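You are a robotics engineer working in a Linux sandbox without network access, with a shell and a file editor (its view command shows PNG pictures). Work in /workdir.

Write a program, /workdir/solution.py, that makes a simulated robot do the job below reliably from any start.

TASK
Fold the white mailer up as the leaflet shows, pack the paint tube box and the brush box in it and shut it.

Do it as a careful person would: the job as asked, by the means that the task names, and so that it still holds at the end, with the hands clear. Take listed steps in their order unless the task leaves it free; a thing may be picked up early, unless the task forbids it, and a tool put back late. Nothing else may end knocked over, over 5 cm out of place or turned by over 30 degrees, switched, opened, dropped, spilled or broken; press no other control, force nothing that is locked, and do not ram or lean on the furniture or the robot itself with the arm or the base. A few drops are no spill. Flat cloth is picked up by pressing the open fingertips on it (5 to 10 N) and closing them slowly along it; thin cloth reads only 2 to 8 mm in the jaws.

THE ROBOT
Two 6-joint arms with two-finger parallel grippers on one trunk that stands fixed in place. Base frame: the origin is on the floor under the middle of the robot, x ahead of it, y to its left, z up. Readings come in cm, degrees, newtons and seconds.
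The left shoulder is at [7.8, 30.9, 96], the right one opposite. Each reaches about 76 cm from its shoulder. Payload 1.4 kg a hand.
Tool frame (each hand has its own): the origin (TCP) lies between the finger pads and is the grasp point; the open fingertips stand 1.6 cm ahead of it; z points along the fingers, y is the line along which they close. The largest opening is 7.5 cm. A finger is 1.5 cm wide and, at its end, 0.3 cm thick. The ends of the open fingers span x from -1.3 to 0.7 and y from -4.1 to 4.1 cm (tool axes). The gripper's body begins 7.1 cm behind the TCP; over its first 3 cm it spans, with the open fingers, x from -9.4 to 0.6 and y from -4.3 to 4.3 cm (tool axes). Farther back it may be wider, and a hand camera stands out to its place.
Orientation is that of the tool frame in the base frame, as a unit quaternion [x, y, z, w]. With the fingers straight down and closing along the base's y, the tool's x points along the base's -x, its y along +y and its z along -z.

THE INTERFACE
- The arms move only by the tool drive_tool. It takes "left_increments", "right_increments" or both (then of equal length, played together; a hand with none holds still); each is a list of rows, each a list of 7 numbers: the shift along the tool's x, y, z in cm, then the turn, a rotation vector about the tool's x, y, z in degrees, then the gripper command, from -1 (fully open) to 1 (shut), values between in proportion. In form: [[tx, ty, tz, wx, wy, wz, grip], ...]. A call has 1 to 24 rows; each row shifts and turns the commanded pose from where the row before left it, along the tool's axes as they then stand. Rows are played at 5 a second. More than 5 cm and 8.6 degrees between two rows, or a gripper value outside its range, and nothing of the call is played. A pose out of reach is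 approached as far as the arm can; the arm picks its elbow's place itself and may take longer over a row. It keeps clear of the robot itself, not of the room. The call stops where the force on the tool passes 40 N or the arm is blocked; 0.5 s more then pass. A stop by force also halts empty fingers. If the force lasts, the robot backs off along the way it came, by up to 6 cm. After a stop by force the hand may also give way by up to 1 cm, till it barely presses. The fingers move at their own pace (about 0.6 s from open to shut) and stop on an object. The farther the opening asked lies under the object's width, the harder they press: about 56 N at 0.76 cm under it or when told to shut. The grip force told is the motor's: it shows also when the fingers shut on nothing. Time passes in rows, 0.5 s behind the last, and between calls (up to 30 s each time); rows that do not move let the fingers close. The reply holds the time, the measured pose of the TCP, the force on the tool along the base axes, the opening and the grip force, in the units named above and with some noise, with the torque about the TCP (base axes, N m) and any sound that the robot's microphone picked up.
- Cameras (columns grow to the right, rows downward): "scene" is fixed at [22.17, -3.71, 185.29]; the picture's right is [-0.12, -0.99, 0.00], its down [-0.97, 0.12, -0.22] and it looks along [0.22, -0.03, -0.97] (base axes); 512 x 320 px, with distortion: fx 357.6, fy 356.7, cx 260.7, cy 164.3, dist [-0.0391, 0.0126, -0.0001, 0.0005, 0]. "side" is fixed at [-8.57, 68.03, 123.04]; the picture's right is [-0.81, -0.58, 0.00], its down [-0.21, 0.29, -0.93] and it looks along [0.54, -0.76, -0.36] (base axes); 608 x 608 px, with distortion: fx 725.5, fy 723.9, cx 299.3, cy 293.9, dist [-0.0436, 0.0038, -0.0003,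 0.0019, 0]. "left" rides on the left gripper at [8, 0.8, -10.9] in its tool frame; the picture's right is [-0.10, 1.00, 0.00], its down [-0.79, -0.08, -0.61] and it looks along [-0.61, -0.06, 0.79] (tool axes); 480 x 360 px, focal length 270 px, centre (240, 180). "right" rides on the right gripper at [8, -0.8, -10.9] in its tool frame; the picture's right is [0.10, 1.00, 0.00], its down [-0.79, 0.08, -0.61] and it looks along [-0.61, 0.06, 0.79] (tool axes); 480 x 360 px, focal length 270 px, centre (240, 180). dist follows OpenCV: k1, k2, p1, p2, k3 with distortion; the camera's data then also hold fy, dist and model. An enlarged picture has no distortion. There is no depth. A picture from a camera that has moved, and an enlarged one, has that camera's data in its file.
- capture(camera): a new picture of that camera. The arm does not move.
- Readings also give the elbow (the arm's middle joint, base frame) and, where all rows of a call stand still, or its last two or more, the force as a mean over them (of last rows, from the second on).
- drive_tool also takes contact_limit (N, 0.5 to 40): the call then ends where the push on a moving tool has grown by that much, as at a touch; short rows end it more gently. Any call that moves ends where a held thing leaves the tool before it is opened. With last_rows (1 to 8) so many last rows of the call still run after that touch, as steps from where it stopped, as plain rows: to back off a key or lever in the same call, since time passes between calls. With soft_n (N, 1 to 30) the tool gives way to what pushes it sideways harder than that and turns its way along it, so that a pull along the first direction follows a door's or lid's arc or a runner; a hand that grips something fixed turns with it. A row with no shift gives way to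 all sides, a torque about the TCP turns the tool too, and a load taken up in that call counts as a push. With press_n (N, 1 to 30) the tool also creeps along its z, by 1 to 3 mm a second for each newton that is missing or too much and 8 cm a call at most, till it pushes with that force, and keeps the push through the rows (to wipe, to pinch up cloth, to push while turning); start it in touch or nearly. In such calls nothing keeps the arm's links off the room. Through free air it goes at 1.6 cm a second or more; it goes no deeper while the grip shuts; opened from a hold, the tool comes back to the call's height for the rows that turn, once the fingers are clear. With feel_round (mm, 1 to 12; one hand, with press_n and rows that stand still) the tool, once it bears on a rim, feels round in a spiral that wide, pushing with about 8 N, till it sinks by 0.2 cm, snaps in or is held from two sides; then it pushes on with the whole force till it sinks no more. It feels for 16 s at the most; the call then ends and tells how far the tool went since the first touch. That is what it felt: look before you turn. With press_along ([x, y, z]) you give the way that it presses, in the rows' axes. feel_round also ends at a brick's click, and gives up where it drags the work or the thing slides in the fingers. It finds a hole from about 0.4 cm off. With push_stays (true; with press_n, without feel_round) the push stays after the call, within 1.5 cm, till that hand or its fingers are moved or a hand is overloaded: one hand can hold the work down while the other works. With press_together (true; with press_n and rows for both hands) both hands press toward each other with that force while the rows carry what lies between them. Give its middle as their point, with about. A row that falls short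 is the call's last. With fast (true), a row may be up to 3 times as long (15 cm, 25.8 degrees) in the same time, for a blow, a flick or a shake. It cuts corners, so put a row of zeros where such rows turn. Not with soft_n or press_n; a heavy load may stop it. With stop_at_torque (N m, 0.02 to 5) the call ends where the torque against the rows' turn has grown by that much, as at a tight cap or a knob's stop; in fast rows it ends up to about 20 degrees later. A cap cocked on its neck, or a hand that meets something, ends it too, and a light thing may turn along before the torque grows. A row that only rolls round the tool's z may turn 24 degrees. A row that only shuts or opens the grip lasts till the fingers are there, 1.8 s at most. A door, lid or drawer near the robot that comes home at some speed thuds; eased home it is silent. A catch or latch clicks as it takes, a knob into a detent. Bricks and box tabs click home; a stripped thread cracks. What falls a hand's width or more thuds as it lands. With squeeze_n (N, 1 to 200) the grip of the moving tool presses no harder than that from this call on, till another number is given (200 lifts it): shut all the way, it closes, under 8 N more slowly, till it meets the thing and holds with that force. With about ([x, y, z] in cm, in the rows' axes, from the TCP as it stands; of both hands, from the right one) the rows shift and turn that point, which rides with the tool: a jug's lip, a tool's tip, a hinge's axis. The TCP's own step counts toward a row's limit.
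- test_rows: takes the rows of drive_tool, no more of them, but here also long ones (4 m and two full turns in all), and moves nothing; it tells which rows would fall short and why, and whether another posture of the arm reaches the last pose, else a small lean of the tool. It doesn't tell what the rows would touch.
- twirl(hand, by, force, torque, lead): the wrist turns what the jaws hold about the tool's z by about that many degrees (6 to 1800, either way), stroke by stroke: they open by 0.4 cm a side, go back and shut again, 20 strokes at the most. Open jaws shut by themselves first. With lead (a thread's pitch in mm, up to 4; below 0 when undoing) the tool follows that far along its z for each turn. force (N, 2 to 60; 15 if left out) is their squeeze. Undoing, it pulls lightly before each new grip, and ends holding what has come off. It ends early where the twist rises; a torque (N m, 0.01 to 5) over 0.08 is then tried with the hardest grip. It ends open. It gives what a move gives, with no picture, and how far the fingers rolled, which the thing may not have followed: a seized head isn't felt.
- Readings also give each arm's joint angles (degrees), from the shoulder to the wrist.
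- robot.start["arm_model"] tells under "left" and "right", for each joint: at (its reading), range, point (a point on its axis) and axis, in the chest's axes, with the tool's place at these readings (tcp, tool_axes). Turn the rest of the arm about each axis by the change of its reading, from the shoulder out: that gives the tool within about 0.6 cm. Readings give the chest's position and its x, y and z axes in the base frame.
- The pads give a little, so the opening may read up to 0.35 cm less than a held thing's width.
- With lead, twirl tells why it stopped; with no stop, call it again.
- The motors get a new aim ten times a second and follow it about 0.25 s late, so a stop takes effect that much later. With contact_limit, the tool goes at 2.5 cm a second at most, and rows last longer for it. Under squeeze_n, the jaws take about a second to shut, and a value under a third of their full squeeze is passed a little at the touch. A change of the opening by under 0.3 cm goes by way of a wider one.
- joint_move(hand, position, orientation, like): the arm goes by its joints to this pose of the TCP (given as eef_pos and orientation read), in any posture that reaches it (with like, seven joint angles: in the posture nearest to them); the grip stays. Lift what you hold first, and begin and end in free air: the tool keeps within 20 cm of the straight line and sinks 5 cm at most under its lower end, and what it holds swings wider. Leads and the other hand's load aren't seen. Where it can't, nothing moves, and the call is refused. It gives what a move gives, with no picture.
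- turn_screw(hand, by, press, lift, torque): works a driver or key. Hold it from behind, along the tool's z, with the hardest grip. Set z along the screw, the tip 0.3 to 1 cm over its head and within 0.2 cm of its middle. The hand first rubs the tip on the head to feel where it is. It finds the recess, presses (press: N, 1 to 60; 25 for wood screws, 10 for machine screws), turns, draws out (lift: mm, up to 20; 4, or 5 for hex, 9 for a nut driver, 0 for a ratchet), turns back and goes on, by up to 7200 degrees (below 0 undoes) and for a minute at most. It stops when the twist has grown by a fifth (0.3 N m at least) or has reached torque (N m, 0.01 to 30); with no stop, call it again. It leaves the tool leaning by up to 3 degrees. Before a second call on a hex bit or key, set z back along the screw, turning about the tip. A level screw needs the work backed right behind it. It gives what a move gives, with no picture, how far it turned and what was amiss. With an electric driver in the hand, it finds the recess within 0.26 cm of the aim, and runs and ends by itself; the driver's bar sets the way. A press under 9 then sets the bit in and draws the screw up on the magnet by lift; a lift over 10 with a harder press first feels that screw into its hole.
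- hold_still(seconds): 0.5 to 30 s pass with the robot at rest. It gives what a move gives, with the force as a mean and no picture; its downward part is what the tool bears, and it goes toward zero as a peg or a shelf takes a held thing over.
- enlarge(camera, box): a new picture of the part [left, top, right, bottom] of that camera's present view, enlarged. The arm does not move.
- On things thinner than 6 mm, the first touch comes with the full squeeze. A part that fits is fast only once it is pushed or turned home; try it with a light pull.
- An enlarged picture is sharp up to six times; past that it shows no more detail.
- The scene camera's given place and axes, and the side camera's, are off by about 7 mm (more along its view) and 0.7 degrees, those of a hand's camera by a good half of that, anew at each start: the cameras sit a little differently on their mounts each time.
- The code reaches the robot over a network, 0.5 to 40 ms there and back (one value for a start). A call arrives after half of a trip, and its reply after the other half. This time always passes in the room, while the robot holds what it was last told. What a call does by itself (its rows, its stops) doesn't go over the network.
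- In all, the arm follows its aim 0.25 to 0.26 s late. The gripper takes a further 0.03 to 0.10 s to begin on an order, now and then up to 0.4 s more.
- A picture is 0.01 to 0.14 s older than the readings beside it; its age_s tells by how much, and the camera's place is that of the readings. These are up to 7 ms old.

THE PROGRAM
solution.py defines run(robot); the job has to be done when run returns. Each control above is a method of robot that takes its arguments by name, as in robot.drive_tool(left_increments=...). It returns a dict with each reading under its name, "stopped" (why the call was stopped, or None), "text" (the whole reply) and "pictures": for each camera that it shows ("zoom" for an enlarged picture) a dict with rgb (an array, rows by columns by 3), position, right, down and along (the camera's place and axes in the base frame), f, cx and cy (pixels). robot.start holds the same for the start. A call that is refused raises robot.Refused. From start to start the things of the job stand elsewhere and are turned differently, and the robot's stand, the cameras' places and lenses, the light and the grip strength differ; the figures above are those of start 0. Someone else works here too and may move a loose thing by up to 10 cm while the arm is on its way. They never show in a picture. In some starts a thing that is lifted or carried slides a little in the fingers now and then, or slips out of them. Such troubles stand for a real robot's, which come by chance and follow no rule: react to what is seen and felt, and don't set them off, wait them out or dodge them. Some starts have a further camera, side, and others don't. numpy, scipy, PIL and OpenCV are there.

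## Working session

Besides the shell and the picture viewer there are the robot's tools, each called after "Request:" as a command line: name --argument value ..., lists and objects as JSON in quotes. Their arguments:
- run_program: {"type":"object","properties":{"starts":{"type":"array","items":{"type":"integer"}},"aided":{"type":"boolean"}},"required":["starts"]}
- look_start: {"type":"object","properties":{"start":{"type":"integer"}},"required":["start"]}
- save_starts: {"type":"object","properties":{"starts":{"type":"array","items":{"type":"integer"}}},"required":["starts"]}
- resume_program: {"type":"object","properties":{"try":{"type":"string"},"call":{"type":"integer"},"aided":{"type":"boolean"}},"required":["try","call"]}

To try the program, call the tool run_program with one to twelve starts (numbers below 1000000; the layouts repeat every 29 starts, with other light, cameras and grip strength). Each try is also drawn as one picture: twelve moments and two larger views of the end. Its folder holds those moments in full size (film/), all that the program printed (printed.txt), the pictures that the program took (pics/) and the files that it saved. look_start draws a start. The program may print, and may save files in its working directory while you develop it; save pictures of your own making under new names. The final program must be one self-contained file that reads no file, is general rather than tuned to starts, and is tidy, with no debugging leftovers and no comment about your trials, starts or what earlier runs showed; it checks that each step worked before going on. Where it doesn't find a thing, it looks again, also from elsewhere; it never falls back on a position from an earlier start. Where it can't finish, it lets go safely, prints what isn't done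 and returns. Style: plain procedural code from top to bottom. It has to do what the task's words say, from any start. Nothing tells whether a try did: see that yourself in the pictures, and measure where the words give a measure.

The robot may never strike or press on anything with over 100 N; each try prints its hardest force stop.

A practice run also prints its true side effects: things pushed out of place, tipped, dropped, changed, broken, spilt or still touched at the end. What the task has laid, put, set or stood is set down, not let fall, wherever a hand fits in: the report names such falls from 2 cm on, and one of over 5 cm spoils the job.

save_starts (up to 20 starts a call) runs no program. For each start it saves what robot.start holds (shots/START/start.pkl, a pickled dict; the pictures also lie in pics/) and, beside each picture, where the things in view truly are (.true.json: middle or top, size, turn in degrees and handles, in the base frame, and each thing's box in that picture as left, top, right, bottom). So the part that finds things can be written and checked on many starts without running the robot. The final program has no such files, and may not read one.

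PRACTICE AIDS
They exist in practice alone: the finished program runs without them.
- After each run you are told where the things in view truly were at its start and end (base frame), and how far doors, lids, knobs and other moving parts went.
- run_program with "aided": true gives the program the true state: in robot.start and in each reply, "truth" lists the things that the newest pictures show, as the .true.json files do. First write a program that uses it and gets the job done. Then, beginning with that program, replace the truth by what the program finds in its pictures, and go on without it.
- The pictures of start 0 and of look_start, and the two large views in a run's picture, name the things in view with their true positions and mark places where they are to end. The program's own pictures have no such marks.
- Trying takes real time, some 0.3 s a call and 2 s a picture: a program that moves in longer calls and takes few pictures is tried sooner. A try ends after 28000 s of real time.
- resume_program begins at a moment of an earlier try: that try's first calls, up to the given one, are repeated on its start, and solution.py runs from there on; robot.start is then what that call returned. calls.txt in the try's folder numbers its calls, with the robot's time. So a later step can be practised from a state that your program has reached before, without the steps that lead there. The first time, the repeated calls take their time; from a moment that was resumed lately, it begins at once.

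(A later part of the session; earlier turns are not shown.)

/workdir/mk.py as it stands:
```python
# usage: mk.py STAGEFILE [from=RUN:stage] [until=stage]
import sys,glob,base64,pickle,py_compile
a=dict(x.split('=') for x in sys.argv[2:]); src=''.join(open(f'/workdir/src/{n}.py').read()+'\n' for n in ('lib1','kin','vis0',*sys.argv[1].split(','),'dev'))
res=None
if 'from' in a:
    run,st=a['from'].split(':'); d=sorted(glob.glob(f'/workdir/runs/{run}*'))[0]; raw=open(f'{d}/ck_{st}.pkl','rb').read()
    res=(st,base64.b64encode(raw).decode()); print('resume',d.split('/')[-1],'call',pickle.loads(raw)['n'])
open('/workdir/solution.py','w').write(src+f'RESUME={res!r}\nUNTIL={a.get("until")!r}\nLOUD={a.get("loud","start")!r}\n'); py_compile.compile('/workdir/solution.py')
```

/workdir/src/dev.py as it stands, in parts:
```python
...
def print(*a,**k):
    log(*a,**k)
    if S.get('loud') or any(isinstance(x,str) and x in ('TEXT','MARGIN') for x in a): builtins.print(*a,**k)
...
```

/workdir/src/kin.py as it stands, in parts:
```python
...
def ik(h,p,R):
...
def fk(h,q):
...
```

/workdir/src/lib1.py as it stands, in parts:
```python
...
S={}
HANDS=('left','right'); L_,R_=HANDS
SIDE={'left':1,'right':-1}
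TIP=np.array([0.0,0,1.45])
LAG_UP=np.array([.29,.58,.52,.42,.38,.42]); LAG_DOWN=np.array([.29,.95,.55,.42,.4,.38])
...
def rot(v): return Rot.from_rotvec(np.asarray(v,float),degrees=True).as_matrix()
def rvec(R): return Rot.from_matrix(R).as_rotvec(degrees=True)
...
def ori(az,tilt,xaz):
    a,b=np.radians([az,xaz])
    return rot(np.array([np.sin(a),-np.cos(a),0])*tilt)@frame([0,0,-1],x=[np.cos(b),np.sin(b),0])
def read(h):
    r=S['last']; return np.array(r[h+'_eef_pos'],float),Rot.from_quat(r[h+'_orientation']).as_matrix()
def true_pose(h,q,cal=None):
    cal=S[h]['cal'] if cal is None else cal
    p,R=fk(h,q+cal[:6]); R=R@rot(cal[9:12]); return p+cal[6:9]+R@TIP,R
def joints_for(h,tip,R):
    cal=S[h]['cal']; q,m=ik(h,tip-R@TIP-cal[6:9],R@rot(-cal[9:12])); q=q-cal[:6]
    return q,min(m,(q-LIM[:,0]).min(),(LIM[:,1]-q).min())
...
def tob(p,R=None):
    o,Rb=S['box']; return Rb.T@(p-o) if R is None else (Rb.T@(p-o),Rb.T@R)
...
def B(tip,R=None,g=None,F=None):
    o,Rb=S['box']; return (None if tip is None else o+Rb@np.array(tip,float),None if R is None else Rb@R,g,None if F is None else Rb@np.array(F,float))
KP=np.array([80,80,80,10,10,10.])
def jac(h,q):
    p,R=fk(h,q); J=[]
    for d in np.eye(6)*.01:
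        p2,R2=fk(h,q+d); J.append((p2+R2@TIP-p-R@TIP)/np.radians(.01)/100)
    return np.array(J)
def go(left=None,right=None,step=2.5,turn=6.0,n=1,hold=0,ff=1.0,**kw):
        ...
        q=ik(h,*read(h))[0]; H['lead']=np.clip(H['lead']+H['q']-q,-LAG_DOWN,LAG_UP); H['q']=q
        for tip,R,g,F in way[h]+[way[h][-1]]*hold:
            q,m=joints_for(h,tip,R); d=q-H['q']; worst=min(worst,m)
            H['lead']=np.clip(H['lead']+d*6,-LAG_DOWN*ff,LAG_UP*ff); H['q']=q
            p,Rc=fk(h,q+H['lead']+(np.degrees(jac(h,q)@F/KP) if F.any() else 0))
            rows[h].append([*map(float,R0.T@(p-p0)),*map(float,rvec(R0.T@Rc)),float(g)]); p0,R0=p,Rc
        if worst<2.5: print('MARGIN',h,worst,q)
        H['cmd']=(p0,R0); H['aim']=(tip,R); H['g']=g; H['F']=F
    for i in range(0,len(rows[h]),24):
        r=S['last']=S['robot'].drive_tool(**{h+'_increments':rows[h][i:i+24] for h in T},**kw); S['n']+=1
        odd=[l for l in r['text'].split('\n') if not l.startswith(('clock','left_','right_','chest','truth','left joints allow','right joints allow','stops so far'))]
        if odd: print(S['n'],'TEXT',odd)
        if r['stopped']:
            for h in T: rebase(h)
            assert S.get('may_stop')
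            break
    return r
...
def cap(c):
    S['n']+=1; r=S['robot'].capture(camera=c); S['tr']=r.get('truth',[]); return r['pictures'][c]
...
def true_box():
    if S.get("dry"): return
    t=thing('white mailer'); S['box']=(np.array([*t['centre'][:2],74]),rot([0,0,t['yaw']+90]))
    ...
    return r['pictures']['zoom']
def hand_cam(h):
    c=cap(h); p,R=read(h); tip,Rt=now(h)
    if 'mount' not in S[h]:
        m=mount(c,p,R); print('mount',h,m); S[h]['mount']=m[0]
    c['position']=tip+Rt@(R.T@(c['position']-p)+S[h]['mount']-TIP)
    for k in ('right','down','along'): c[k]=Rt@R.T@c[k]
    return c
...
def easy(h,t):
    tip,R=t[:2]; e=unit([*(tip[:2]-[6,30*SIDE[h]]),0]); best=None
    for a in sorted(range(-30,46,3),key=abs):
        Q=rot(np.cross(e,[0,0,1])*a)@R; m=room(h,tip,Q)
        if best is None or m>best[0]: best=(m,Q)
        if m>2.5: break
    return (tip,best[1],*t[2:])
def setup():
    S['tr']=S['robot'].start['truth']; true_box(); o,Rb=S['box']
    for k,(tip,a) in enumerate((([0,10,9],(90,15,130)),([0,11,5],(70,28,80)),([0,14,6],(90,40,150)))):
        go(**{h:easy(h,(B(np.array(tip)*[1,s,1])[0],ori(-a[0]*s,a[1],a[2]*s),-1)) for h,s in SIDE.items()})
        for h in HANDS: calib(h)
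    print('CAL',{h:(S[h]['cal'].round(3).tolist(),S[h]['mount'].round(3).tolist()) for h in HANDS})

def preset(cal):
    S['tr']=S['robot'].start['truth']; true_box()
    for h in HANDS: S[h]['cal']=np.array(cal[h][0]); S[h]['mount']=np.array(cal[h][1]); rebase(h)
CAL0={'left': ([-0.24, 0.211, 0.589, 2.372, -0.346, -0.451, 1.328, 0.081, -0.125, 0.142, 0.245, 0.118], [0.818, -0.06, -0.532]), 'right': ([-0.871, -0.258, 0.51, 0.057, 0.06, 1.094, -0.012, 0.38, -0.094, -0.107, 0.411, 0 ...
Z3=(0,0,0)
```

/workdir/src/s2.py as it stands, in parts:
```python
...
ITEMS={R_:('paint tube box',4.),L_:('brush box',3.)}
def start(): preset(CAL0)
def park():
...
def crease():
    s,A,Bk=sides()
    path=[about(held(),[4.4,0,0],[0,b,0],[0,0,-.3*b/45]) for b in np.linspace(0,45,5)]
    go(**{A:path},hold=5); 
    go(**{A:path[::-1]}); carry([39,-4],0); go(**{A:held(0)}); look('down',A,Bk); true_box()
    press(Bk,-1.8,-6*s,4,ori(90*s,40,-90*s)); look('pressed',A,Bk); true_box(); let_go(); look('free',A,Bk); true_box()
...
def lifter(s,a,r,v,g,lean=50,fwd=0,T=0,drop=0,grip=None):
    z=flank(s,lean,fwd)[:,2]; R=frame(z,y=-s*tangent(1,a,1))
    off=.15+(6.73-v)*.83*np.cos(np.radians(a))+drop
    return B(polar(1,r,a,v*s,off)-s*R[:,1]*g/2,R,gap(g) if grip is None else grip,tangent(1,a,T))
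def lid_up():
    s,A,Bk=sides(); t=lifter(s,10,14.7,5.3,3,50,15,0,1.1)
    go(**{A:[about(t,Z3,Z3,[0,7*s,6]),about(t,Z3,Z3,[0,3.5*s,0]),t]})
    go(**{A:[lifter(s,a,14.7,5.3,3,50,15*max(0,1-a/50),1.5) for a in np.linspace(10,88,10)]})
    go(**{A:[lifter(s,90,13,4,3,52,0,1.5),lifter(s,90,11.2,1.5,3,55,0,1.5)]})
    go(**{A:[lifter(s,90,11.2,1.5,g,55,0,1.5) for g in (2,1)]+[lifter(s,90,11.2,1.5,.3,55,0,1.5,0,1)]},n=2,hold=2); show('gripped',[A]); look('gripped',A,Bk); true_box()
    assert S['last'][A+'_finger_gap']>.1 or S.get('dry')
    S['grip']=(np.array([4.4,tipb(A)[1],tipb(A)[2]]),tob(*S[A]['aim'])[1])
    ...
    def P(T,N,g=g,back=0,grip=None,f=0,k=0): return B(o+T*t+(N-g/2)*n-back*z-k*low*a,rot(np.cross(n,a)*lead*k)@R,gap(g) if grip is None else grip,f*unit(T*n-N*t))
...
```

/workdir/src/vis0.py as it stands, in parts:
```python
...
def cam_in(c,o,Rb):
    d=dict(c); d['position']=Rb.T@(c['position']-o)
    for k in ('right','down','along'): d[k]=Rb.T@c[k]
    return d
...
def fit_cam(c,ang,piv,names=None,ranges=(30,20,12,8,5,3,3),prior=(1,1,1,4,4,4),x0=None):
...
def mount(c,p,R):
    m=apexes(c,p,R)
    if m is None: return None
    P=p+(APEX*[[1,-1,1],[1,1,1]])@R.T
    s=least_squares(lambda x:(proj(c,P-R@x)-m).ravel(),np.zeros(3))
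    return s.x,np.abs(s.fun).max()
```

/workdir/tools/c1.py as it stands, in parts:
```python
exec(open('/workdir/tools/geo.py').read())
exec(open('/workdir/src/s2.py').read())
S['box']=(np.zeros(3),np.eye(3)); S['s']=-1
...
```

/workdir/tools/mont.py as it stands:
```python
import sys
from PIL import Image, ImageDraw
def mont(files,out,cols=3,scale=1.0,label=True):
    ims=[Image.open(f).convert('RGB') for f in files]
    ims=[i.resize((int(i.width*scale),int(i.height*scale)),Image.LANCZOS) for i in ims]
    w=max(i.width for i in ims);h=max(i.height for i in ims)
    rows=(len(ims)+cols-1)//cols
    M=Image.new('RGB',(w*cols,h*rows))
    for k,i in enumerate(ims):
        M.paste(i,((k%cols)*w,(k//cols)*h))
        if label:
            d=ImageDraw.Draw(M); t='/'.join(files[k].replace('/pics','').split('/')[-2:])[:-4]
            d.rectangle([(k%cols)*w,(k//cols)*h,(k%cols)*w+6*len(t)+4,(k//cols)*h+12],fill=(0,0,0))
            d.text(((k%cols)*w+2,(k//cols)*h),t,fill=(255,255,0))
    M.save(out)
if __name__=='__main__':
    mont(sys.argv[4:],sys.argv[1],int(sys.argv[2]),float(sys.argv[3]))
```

View /workdir/runs/043_start0/film.png

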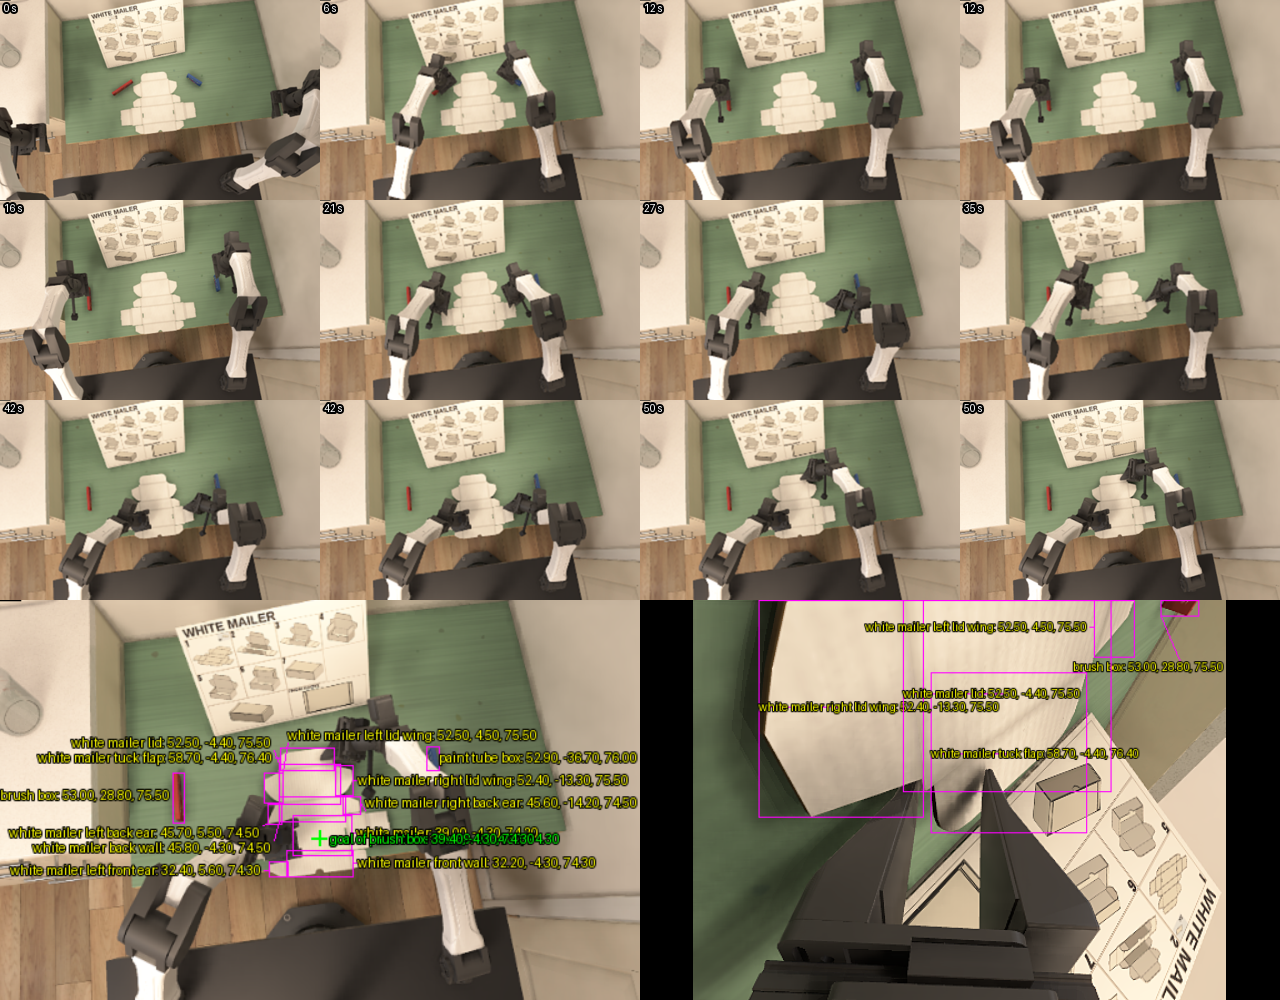

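```bash
cd /workdir; python3 - <<'E'
s=open('src/s2.py').read()
s=s.replace("t=lifter(s,10,14.7,5.3,3,50,15,0,1.1)","t=lifter(s,10,14.7,5.3,3,50,15,0,.3)")
s=s.replace("def start(): preset(CAL0)","def start(): setup()")
s=s.replace("for b in np.linspace(0,45,5)]","for b in np.linspace(0,52,5)]")
open('src/s2.py','w').write(s)
E
python3 mk.py s2 loud=side1; python3 tools/dry.py 0 2>&1 | head -40
```

```text
  !! start:0 hh 1.4 body/f+1_2 body 10.6 table 10.2 reach (14, 'left', 0, [-22.0, 4.0, 101.0, 74.0, 89.0, -25.0])
  !! start:0 hh 1.6 body/f+1_2 body 19.0 table 6.1 reach (39, 'right', 8, [18.0, 20.0, 125.0, 16.0, 68.0, -79.0])
== start
== park
== scoop
  !! crease:5 hh 12.4 f-1_0/f+1_0 body 12.0 table 0.0 reach (36, 'right', 1, [-5.0, 39.0, 139.0, -38.0, 45.0, 27.0])
  !! crease:5 hh 13.4 f-1_0/f+1_0 body 11.8 table 0.4 reach (37, 'right', 2, [-15.0, 38.0, 134.0, -23.0, 39.0, 13.0])
== crease
== lid_up
== zfold
== front
== over
== fear
  !! bear:1 hh 14.2 cam/f+1_0 body 26.3 table 0.3 reach (18, 'left', 1, [5.0, 63.0, 53.0, 70.0, 46.0, 5.0])
== bear
== side1
== test
```

```bash
cd /workdir; sed -i 's/np.linspace(0,52,5)/np.linspace(0,47,5)/' src/s2.py; sed -i 's/(\[0,10,9\],(90,15,130)),(\[0,11,5\],(70,28,80))/([0,11.5,9],(90,15,130)),([0,12,5],(70,28,80))/' src/lib1.py; python3 mk.py s2 loud=side1
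```

```text
(no output)
```

Request:
run_program --starts '[0,29]' --aided true

```text
start 0: the program crashed; ended at 4 s after 2 calls; force stops 0; side effects: none; picture: runs/044_start0/film.png
truly, at the start (base frame, cm): white mailer middle [41.1, -4.9, 74.1], turned -91.0 degrees; paint tube box middle [55.9, -25.3, 76.0], turned -133.0 degrees; white mailer inside top [41.5, -4.9, 74.3], turned -91.0 degrees; brush box middle [56.6, 11.4, 75.5], turned -61.0 degrees; white mailer right inner wall middle [40.9, -21.2, 74.1], turned to 0.0 degrees (shut 90.0, open 0.0); white mailer left inner wall middle [41.3, 11.4, 74.1], turned to -0.0 degrees (shut 90.0, open 0.0); white mailer left wall top middle [41.2, 8.7, 74.1], turned to -0.0 degrees (shut 90.0, open 0.0); white mailer right wall top middle [40.9, -18.5, 74.1], turned to -0.0 degrees (shut 90.0, open 0.0)
truly, at the end (base frame, cm): white mailer middle [41.1, -4.9, 74.1], turned -91.0 degrees; paint tube box middle [55.9, -25.3, 76.0], turned -133.0 degrees; white mailer inside top [41.5, -4.9, 74.3], turned -91.0 degrees; brush box middle [56.6, 11.4, 75.5], turned -61.0 degrees; white mailer left wall top middle [41.2, 8.7, 74.1], turned to -0.0 degrees (shut 90.0, open 0.0); white mailer right outer wall middle [40.9, -15.7, 74.1], turned to -0.0 degrees (shut 90.0, open 0.0); white mailer right wall top middle [40.9, -18.5, 74.1], turned to -0.0 degrees (shut 90.0, open 0.0); white mailer left outer wall middle [41.2, 5.9, 74.1], turned to -0.0 degrees (shut 90.0, open 0.0); white mailer left inner wall middle [41.3, 11.4, 74.1], turned to -0.0 degrees (shut 90.0, open 0.0); white mailer right inner wall middle [40.9, -21.2, 74.1], turned to 0.0 degrees (shut 90.0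, open 0.0); white mailer left back ear middle [47.9, 4.9, 74.1], turned to 0.0 degrees (shut 90.0, open 0.0); white mailer right back ear middle [47.6, -14.8, 74.1], turned to 0.0 degrees (shut 90.0, open 0.0); white mailer right front ear middle [34.3, -14.6, 74.1], turned to -0.0 degrees (shut 90.0, open 0.0); white mailer left front ear middle [34.5, 5.1, 74.1], turned to -0.0 degrees (shut 90.0, open 0.0); white mailer left lid wing middle [54.8, 3.9, 74.1], turned to 0.0 degrees (shut 90.0, open 0.0); white mailer right lid wing middle [54.5, -14.0, 74.1], turned to 0.0 degrees (shut 90.0, open 0.0)
truly, parts that move: white mailer right inner wall turns from 90 (shut) to 0 (open) degrees: 0 at the start, 0 to 0 on the way, 0 at the end; white mailer left inner wall turns from 90 (shut) to 0 (open) degrees: -0 at the start, -0 to -0 on the way, -0 at the end; white mailer left wall top turns from 90 (shut) to 0 (open) degrees: -0 at the start, -0 to -0 on the way, -0 at the end; white mailer right wall top turns from 90 (shut) to 0 (open) degrees: -0 at the start, -0 to -0 on the way, -0 at the end; white mailer left outer wall turns from 90 (shut) to 0 (open) degrees: -0 at the start, -0 to -0 on the way, -0 at the end; white mailer right outer wall turns from 90 (shut) to 0 (open) degrees: -0 at the start, -0 to -0 on the way, -0 at the end; white mailer left back ear turns from 90 (shut) to 0 (open) degrees: 0 at the start, 0 to 0 on the way, 0 at the end; white mailer right back ear turns from 90 (shut) to 0 (open) degrees: 0 at the start, 0 to 0 on the way, 0 at the end
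Traceback (most recent call last):
  File "solution.py", line 465, in run
    f(); checkpoint(f.__name__)
    ~^^
  File "solution.py", line 322, in start
    def start(): setup()
                 ~~~~~^^
  File "solution.py", line 156, in setup
    for h in HANDS: calib(h)
                    ~~~~~^^^
  File "solution.py", line 131, in calib
    o,Rb=S['box']; c=hand_cam(h); tip,R=now(h); H=S[h]
                     ~~~~~~~~^^^
  File "solution.py", line 126, in hand_cam
    m=mount(c,p,R); print('mount',h,m); S[h]['mount']=m[0]
                                                      ~^^^
TypeError: 'NoneType' object is not subscriptable

start 29: the program crashed; ended at 51 s after 28 calls; force stops 0; side effects: mailer right roll is still touched; mailer right inner is still touched; picture: runs/044_start29/film.png
truly, at the start (base frame, cm): white mailer middle [41.1, -4.9, 74.1], turned -91.0 degrees; paint tube box middle [55.9, -25.3, 76.0], turned -133.0 degrees; white mailer inside top [41.5, -4.9, 74.3], turned -91.0 degrees; brush box middle [56.6, 11.4, 75.5], turned -61.0 degrees; sponge middle [60.0, 76.0, 92.6]; measuring jug middle [72.0, 60.0, 98.2], turned 100.0 degrees; white mailer right inner wall middle [40.9, -21.2, 74.1], turned to 0.0 degrees (shut 90.0, open 0.0); top sink unit drawer middle [64.7, 73.1, 78.7], slid to 0.0 (shut 0.0, open 47.5); white mailer left inner wall middle [41.3, 11.4, 74.1], turned to -0.0 degrees (shut 90.0, open 0.0); white mailer right wall top middle [40.9, -18.5, 74.1], turned to -0.0 degrees (shut 90.0, open 0.0)
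truly, at the end (base frame, cm): white mailer middle [42.5, -5.5, 78.2], turned -90.0 degrees; paint tube box middle [53.1, -36.8, 76.0], turned -180.0 degrees; white mailer inside top [42.9, -5.5, 78.1], turned -90.0 degrees; brush box middle [53.1, 29.0, 75.5], turned 0.0 degrees; white mailer right inner wall middle [43.6, -21.2, 79.0], turned to 22.2 degrees (shut 90.0, open 0.0); white mailer right wall top middle [42.5, -19.0, 77.9], turned to 16.4 degrees (shut 90.0, open 0.0); white mailer right outer wall middle [42.5, -16.3, 77.9], turned to 0.3 degrees (shut 90.0, open 0.0); white mailer right back ear middle [47.9, -15.2, 74.5], turned to 0.0 degrees (shut 90.0, open 0.0); white mailer left inner wall middle [42.5, 10.8, 78.7], turned to 0.0 degrees (shut 90.0, open 0.0); white mailer left front ear middle [37.6, 4.2, 83.2], turned to 1.3 degrees (shut 90.0, open 0.0); white mailer left wall top middle [42.5, 8.1, 78.6], turned to 0.1 degrees (shut 90.0, open 0.0); white mailer left outer wall middle [42.5, 5.3, 78.6], turned to 0.1 degrees (shut 90.0, open 0.0); white mailer right front ear middle [37.6, -15.5, 82.5], turned to 0.2 degrees (shut 90.0, open 0.0); white mailer right lid wing middle [54.7, -14.3, 74.2], turned to 1.7 degrees (shut 90.0, open 0.0); white mailer left back ear middle [47.9, 4.5, 75.2], turned to 1.2 degrees (shut 90.0, open 0.0); white mailer back wall middle [48.1, -5.4, 74.8], turned to 33.4 degrees (shut 90.0, open 0.0)
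truly, parts that move: white mailer right inner wall turns from 90 (shut) to 0 (open) degrees: 0 at the start, 0 to 22.2 on the way, 22.2 at the end; top sink unit drawer slides from 0 (shut) to 475 (open) mm: 0 at the start, 0 to 0 on the way, 0 at the end; white mailer left inner wall turns from 90 (shut) to 0 (open) degrees: -0 at the start, -0.1 to -0 on the way, 0 at the end; white mailer right wall top turns from 90 (shut) to 0 (open) degrees: -0 at the start, -0 to 16.4 on the way, 16.4 at the end; white mailer left wall top turns from 90 (shut) to 0 (open) degrees: -0 at the start, -0.1 to 0.1 on the way, 0.1 at the end; white mailer right outer wall turns from 90 (shut) to 0 (open) degrees: -0 at the start, -0 to 5 on the way, 0.3 at the end; white mailer left outer wall turns from 90 (shut) to 0 (open) degrees: -0 at the start, -0 to 0.7 on the way, 0.1 at the end; white mailer right front ear turns from 90 (shut) to 0 (open) degrees: -0 at the start, -0 to 0.2 on the way, 0.2 at the end
Traceback (most recent call last):
  File "solution.py", line 465, in run
    f(); checkpoint(f.__name__)
    ~^^
  File "solution.py", line 361, in crease
    go(**{A:path[::-1]}); carry([39,-4],0); go(**{A:held(0)}); look('down',A,Bk); true_box()
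    ~~^^^^^^^^^^^^^^^^^^
  File "solution.py", line 73, in go
    r=S['last']=S['robot'].drive_tool(**{h+'_increments':rows[h][i:i+24] for h in T},**kw); S['n']+=1
                ~~~~~~~~~~~~~~~~~~~~~^^^^^^^^^^^^^^^^^^^^^^^^^^^^^^^^^^^^^^^^^^^^^^^^^^^^^
Refused: row 2 steps farther than a row can; nothing moved
```

```bash
cd /workdir; ls runs/044_start0/pics runs/044_start29/pics | grep png | tr '\n' ' '; cat runs/044_start29/log.txt | cut -c1-250; python3 tools/mont.py v/m.png 4 0.65 runs/044_start0/pics/00[1-9]_left.png $(ls runs/044_start29/pics/0*_{left,right}.png | sort | sed -n 3,9p)
```

```text
000_left.png 000_right.png 000_scene.png 000_side.png 002_left.png 000_left.png 000_right.png 000_scene.png 000_side.png 002_left.png 003_right.png 006_left.png 007_right.png 009_left.png 010_right.png 020_scene.png 031_right.png 032_left.png mount left (array([-0. ,  0.3, -0. ]), np.float64(0.04570827191440685))
calib left [ 0.2  0.9 -0.3  1.3  2.8  0.1] (278, 0.9964028776978417)
mount right (array([-0.1, -0.1,  0.3]), np.float64(0.5310368090931661))
calib right [-0.2 -0.3 -0.1 -0.4  0.9 -2.7] (280, 1.0)
calib left [ 0.1 -0.1 -0.4 -0.   0.3 -0.5] (310, 1.0)
calib right [ 0.   0.1 -0.1 -0.2  0.1  0.3] (280, 0.9964285714285714)
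calib left [-0.1 -0.3  0.2 -0.   0.  -0.4] (327, 0.9847094801223242)
calib right [0.1 0.2 0.1 0.1 0.  0.5] (301, 0.9966777408637874)
CAL {'left': ([-0.148, -0.689, 1.383, 2.464, -0.279, -0.158, 1.677, -0.09, -0.323, 0.102, 0.02, 0.123], [-0.046, 0.262, -0.028]), 'right': ([-0.691, -0.856, 0.857, 0.489, 0.273, 1.545, 0.297, 0.433, -0.286, -0.144, 0.037, 0.188], [-0.146, -0.063, 0.2
== start at call 9, t=12
17 parked  @41.1 -4.9 74.1 y-1 t0
== park at call 17, t=26
26 held Rin=21 Rout=3 Rtop=16 @40.6 -5.4 74.2 y-1 t0
== scoop at call 26, t=48
```

View /workdir/v/m.png

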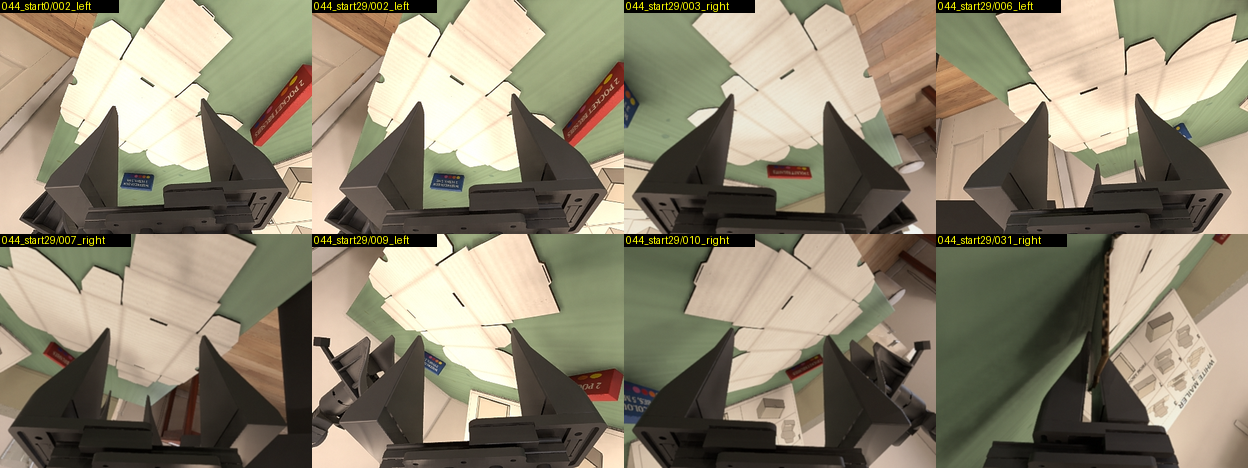

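```bash
cd /workdir; python3 - <<'E'
s=open('src/lib1.py').read()
a=s.index("def hand_cam(h):"); b=s.index("BULK=")
s=s[:a]+'''def shot(h):
    c=cap(h); c['read']=read(h); c['q']=ik(h,*read(h))[0]; c['hand']=h; return c
def seat(c):
    h=c['hand']; p,R=c['read']; tip,Rt=true_pose(h,c['q']); d=dict(c,tip=tip,R=Rt)
    d['position']=tip+Rt@(R.T@(c['position']-p)+S[h]['mount']-TIP)
    for k in ('right','down','along'): d[k]=Rt@R.T@c[k]
    return d
def calib(c,ang={},names=None):
    o,Rb=S['box']; h=c['hand']; c=seat(c); tip,R=c['tip'],c['R']; H=S[h]
    x,cc,q,m=fit_cam(cam_in(c,o,Rb),ang,tob(tip),names)
    H['shots'].append((c['q'],tip+Rb@x[:3],rot(Rb@x[3:])@R))
    def res(cal):
        e=[cal/([1.5]*6+[1.]*3+[.5]*3)]
        for qq,p,R in H['shots']:
            p2,R2=true_pose(h,qq,cal); e+=[(p2-p)/.1,rvec(R2@R.T)/.25]
        return np.concatenate(e)
    H['cal']=least_squares(res,H['cal']).x; H['aim']=true_pose(h,H['q'])
    print('calib',h,x,q[:2])
'''+s[b:]
a=s.index("def setup():"); b=s.index("def preset")
s=s[:a]+'''def setup():
    S['tr']=S['robot'].start['truth']; true_box(); o,Rb=S['box']; C={h:[] for h in HANDS}
    for k,(tip,a) in enumerate((([0,11.5,9],(90,15,130)),([0,12,5],(70,28,80)),([0,14,6],(90,40,150)))):
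        go(**{h:easy(h,(B(np.array(tip)*[1,s,1])[0],ori(-a[0]*s,a[1],a[2]*s),-1)) for h,s in SIDE.items()})
        for h in HANDS: C[h].append(shot(h))
    for h in HANDS:
        if S.get('dry'): S[h]['mount']=np.zeros(3); continue
        c=C[h][0]; m=mount(dict(c,rgb=np.max([c['rgb'] for c in C[h]],0)),*c['read']); print('mount',h,m); S[h]['mount']=m[0]
        for c in C[h]: calib(c)
    print('CAL',{h:(S[h]['cal'].round(2).tolist(),S[h]['mount'].round(2).tolist()) for h in HANDS})
'''+s[b:]
old=s[s.index("    rows={}\n"):s.index("    for i in range(0,len(rows[h]),24):")]
new='''    poses={}
    for h in T:
        H=S[h]; poses[h]=[(*H['cmd'],H['g'])]; worst=99
        q=ik(h,*read(h))[0]; H['lead']=np.clip(H['lead']+H['q']-q,-LAG_DOWN,LAG_UP); H['q']=q
        for tip,R,g,F in way[h]+[way[h][-1]]*hold:
            q,m=joints_for(h,tip,R); d=q-H['q']; worst=min(worst,m)
            H['lead']=np.clip(H['lead']+d*6,-LAG_DOWN*ff,LAG_UP*ff); H['q']=q
            poses[h].append((*fk(h,q+H['lead']+(np.degrees(jac(h,q)@F/KP) if F.any() else 0)),g))
        if worst<2.5: print('MARGIN',h,worst,q)
        H['cmd']=poses[h][-1][:2]; H['aim']=(tip,R); H['g']=g; H['F']=F
    rows={h:[] for h in T}
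    for i in range(1,len(poses[h])):
        d={h:(P[i-1][1].T@(P[i][0]-P[i-1][0]),rvec(P[i-1][1].T@P[i][1])) for h,P in poses.items()}
        N=1+int(max(max(np.linalg.norm(t)/4.9,np.linalg.norm(w)/8.5) for t,w in d.values()))
        for h,(t,w) in d.items(): rows[h]+=[[*map(float,rot(-w*k/N)@t/N),*map(float,w/N),float(poses[h][i][2])] for k in range(N)]
'''
s=s.replace(old,new)
open('src/lib1.py','w').write(s)
E
python3 mk.py s2 loud=side1; python3 tools/dry.py 0 2>&1 | head -40
```

```text
== start
== park
== scoop
  !! crease:5 hh 12.4 f-1_0/f+1_0 body 12.0 table 0.0 reach (36, 'right', 1, [-5.0, 39.0, 139.0, -38.0, 45.0, 27.0])
  !! crease:5 hh 13.4 f-1_0/f+1_0 body 11.8 table 0.4 reach (37, 'right', 2, [-15.0, 38.0, 134.0, -23.0, 39.0, 13.0])
== crease
== lid_up
== zfold
== front
== over
== fear
  !! bear:1 hh 14.2 cam/f+1_0 body 26.3 table 0.3 reach (18, 'left', 1, [5.0, 63.0, 53.0, 70.0, 46.0, 5.0])
== bear
== side1
== test
```

Request:
run_program --starts '[0,29]' --aided true

```text
start 0: the program ran to its end; ended at 229 s after 135 calls; force stops 0; side effects: mailer lid is still touched; mailer flap is still touched; picture: runs/045_start0/film.png
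truly, at the start (base frame, cm): white mailer middle [41.1, -4.9, 74.1], turned -91.0 degrees; paint tube box middle [55.9, -25.3, 76.0], turned -133.0 degrees; white mailer inside top [41.5, -4.9, 74.3], turned -91.0 degrees; brush box middle [56.6, 11.4, 75.5], turned -61.0 degrees; white mailer right inner wall middle [40.9, -21.2, 74.1], turned to 0.0 degrees (shut 90.0, open 0.0); white mailer left inner wall middle [41.3, 11.4, 74.1], turned to -0.0 degrees (shut 90.0, open 0.0); white mailer left wall top middle [41.2, 8.7, 74.1], turned to -0.0 degrees (shut 90.0, open 0.0); white mailer right wall top middle [40.9, -18.5, 74.1], turned to -0.0 degrees (shut 90.0, open 0.0)
truly, at the end (base frame, cm): white mailer middle [40.1, -4.4, 74.2], turned -99.0 degrees; paint tube box middle [53.3, -36.6, 76.0], turned -179.0 degrees; white mailer inside top [40.5, -4.4, 74.3], turned -99.0 degrees; brush box middle [52.9, 28.9, 75.5], turned 0.0 degrees; white mailer left inner wall middle [41.7, 5.0, 80.0], turned to 46.4 degrees (shut 90.0, open 0.0); white mailer lid middle [45.3, -5.2, 83.3], turned to 3.7 degrees (shut 90.0, open 0.0); white mailer tuck flap middle [45.6, -5.3, 89.6], turned to -0.7 degrees (shut 90.0, open 0.0); white mailer left wall top middle [42.0, 6.9, 78.3], turned to 47.1 degrees (shut 90.0, open 0.0); white mailer left lid wing middle [46.7, 3.6, 83.3], turned to 1.4 degrees (shut 90.0, open 0.0); white mailer right lid wing middle [43.8, -14.0, 83.3], turned to 1.1 degrees (shut 90.0, open 0.0); white mailer left front ear middle [38.5, 4.1, 76.7], turned to 87.7 degrees (shut 90.0, open 0.0); white mailer left outer wall middle [41.7, 5.4, 76.1], turned to 50.1 degrees (shut 90.0, open 0.0); white mailer left back ear middle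 [44.2, 3.1, 76.6], turned to 89.0 degrees (shut 90.0, open 0.0); white mailer back wall middle [44.7, -5.1, 76.6], turned to 83.3 degrees (shut 90.0, open 0.0); white mailer front wall middle [35.4, -3.6, 76.6], turned to 80.7 degrees (shut 90.0, open 0.0); white mailer right back ear middle [43.1, -14.9, 76.4], turned to -1.0 degrees (shut 90.0, open 0.0)
truly, parts that move: white mailer right inner wall turns from 90 (shut) to 0 (open) degrees: 0 at the start, 0 to 25.1 on the way, 11.7 at the end; white mailer left inner wall turns from 90 (shut) to 0 (open) degrees: -0 at the start, -0 to 84.2 on the way, 46.4 at the end; white mailer left wall top turns from 90 (shut) to 0 (open) degrees: -0 at the start, -0 to 88.7 on the way, 47.1 at the end; white mailer right wall top turns from 90 (shut) to 0 (open) degrees: -0 at the start, -0 to 14.7 on the way, 3.2 at the end; white mailer left outer wall turns from 90 (shut) to 0 (open) degrees: -0 at the start, -0 to 91 on the way, 50.1 at the end; white mailer right outer wall turns from 90 (shut) to 0 (open) degrees: -0 at the start, -0 to 4.8 on the way, 0 at the end; white mailer left back ear turns from 90 (shut) to 0 (open) degrees: 0 at the start, -1.5 to 172 on the way, 89 at the end; white mailer right back ear turns from 90 (shut) to 0 (open) degrees: 0 at the start, -11.4 to 1.4 on the way, -1 at the end
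110 lifted back=78 front=81 Lbe=101 Lfe=92 @40.2 -3.9 76.2 y-8 t2
114 under back=84 front=81 Lbe=101 Lfe=92 Lin=3 Lout=5 Ltop=4 lid=3 @40.2 -4.5 74.2 y-9 t0
115 raised l tip [0.  9.4 8.2] err [ 0.   0.7 -0.3] F [-1  2  1] g 0.0
117 raised back=84 front=81 Lbe=101 Lfe=92 Lin=5 Lout=81 Ltop=6 lid=3 @40.1 -4.4 74.2 y-9 t0
118 over l tip [0.  7.4 5. ] err [0.  0.1 0.1] F [ 0 -1  3] g 4.79
120 over back=84 front=80 Lbe=102 Lfe=94 Lin=11 Lout=91 Ltop=76 lid=3 @40.1 -4.4 74.1 y-9 t0
121 down l tip [0.3 6.6 2.5] err [ 0.3 -0.6  0.5] F [-2  1  2] g 3.98
123 down back=84 front=81 Lbe=97 Lfe=94 Lin=45 Lout=90 Ltop=89 lid=3 @40.1 -4.4 74.1 y-9 t0
124 near l tip [0.3 7.5 2.5] err [ 0.3 -0.3  0.1] F [0 1 0] g 1.72
126 near back=84 front=81 Lbe=89 Lfe=90 Lin=82 Lout=90 Ltop=82 lid=4 @40.1 -4.4 74.2 y-9 t0
127 pinched l tip [0.4 7.7 2.5] err [ 0.4 -0.3  0.1] F [ 1 -1  0] g 1.69
129 pinched back=84 front=81 Lbe=90 Lfe=90 Lin=84 Lout=89 Ltop=82 lid=3 @40.1 -4.4 74.2 y-9 t0
130 dragged l tip [0.1 7.6 2.1] err [ 0.1 -0.4  0.5] F [-2  1 10] g 1.7
132 dragged back=84 front=81 Lbe=90 Lfe=90 Lin=84 Lout=89 Ltop=82 lid=3 @40.1 -4.4 74.1 y-9 t0
135 free back=83 front=81 Lbe=89 Lfe=88 Lin=46 Lout=50 Ltop=47 lid=4 @40.1 -4.4 74.2 y-9 t0

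start 29: the program ran to its end; ended at 227 s after 134 calls; force stops 0; side effects: mailer lid is still touched; mailer flap is still touched; picture: runs/045_start29/film.png
truly, at the start (base frame, cm): white mailer middle [41.1, -4.9, 74.1], turned -91.0 degrees; paint tube box middle [55.9, -25.3, 76.0], turned -133.0 degrees; white mailer inside top [41.5, -4.9, 74.3], turned -91.0 degrees; brush box middle [56.6, 11.4, 75.5], turned -61.0 degrees; sponge middle [60.0, 76.0, 92.6]; measuring jug middle [72.0, 60.0, 98.2], turned 100.0 degrees; white mailer right inner wall middle [40.9, -21.2, 74.1], turned to 0.0 degrees (shut 90.0, open 0.0); top sink unit drawer middle [64.7, 73.1, 78.7], slid to 0.0 (shut 0.0, open 47.5); white mailer left inner wall middle [41.3, 11.4, 74.1], turned to -0.0 degrees (shut 90.0, open 0.0); white mailer right wall top middle [40.9, -18.5, 74.1], turned to -0.0 degrees (shut 90.0, open 0.0)
truly, at the end (base frame, cm): white mailer middle [40.5, -4.6, 74.2], turned -98.0 degrees; paint tube box middle [53.0, -36.7, 76.0], turned -180.0 degrees; white mailer inside top [40.9, -4.7, 74.3], turned -98.0 degrees; brush box middle [53.3, 29.1, 75.5], turned 0.0 degrees; white mailer lid middle [45.7, -5.4, 83.3], turned to 4.5 degrees (shut 90.0, open 0.0); white mailer left wall top middle [41.7, 3.3, 79.1], turned to 79.6 degrees (shut 90.0, open 0.0); white mailer tuck flap middle [46.0, -5.5, 89.6], turned to -0.7 degrees (shut 90.0, open 0.0); white mailer left lid wing middle [46.9, 3.4, 83.3], turned to 1.1 degrees (shut 90.0, open 0.0); white mailer left inner wall middle [41.6, 2.9, 76.8], turned to 99.4 degrees (shut 90.0, open 0.0); white mailer left outer wall middle [41.7, 3.6, 76.6], turned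 to 89.4 degrees (shut 90.0, open 0.0); white mailer left front ear middle [38.8, 3.7, 76.7], turned to 89.2 degrees (shut 90.0, open 0.0); white mailer right lid wing middle [44.3, -14.2, 83.3], turned to 1.1 degrees (shut 90.0, open 0.0); white mailer left back ear middle [44.5, 2.9, 76.7], turned to 89.2 degrees (shut 90.0, open 0.0); white mailer back wall middle [45.2, -5.3, 76.6], turned to 82.9 degrees (shut 90.0, open 0.0); white mailer front wall middle [35.7, -3.9, 76.5], turned to 80.3 degrees (shut 90.0, open 0.0); white mailer right back ear middle [43.7, -15.1, 76.4], turned to -1.0 degrees (shut 90.0, open 0.0)
truly, parts that move: white mailer right inner wall turns from 90 (shut) to 0 (open) degrees: 0 at the start, 0 to 22.2 on the way, 9.8 at the end; top sink unit drawer slides from 0 (shut) to 475 (open) mm: 0 at the start, 0 to 0 on the way, 0 at the end; white mailer left inner wall turns from 90 (shut) to 0 (open) degrees: -0 at the start, -0 to 110.9 on the way, 99.4 at the end; white mailer right wall top turns from 90 (shut) to 0 (open) degrees: -0 at the start, -0 to 16.3 on the way, 5.1 at the end; white mailer left wall top turns from 90 (shut) to 0 (open) degrees: -0 at the start, -0.1 to 87.5 on the way, 79.6 at the end; white mailer right outer wall turns from 90 (shut) to 0 (open) degrees: -0 at the start, -0 to 6.2 on the way, 1.1 at the end; white mailer left outer wall turns from 90 (shut) to 0 (open) degrees: -0 at the start, -0 to 91.1 on the way, 89.4 at the end; white mailer right front ear turns from 90 (shut) to 0 (open) degrees: -0 at the start, -1.1 to 0.2 on the way, -1.1 at the end
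109 lifted back=77 front=80 Lbe=101 Lfe=92 @40.5 -4.0 76.1 y-7 t2
113 under back=84 front=80 Lbe=101 Lfe=92 Lin=3 Lout=4 Ltop=4 lid=3 @40.5 -4.7 74.2 y-8 t0
114 raised l tip [0.  9.3 8.2] err [ 0.   0.5 -0.2] F [-1  1  0] g 0.0
116 raised back=84 front=80 Lbe=101 Lfe=92 Lin=5 Lout=81 Ltop=6 lid=4 @40.5 -4.7 74.2 y-8 t0
117 over l tip [0.2 7.2 5.1] err [ 0.2 -0.1  0.2] F [ 1 -1  2] g 4.77
119 over back=83 front=80 Lbe=102 Lfe=94 Lin=12 Lout=91 Ltop=72 lid=4 @40.5 -4.7 74.1 y-8 t0
120 down l tip [0.3 6.5 2.6] err [ 0.3 -0.7  0.6] F [-1 -1  2] g 4.01
122 down back=83 front=80 Lbe=97 Lfe=92 Lin=45 Lout=90 Ltop=88 lid=4 @40.5 -4.7 74.1 y-8 t0
123 near l tip [0.2 7.7 2.6] err [ 0.2 -0.1  0.2] F [-1  2  0] g 1.5
125 near back=83 front=80 Lbe=89 Lfe=89 Lin=94 Lout=89 Ltop=76 lid=4 @40.5 -4.7 74.1 y-8 t0
126 pinched l tip [0.3 8.1 2.6] err [0.3 0.1 0.2] F [0 0 3] g 0.88
128 pinched back=83 front=80 Lbe=90 Lfe=90 Lin=111 Lout=90 Ltop=69 lid=4 @40.5 -4.7 74.1 y-8 t0
129 TEXT ['heard: click']
129 dragged l tip [0.  7.8 2.1] err [ 0.  -0.2  0.5] F [ 0  0 11] g 0.96
131 dragged back=83 front=80 Lbe=89 Lfe=89 Lin=100 Lout=90 Ltop=80 lid=4 @40.5 -4.7 74.1 y-8 t0
134 free back=83 front=80 Lbe=89 Lfe=89 Lin=99 Lout=89 Ltop=80 lid=4 @40.5 -4.6 74.2 y-8 t0
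```

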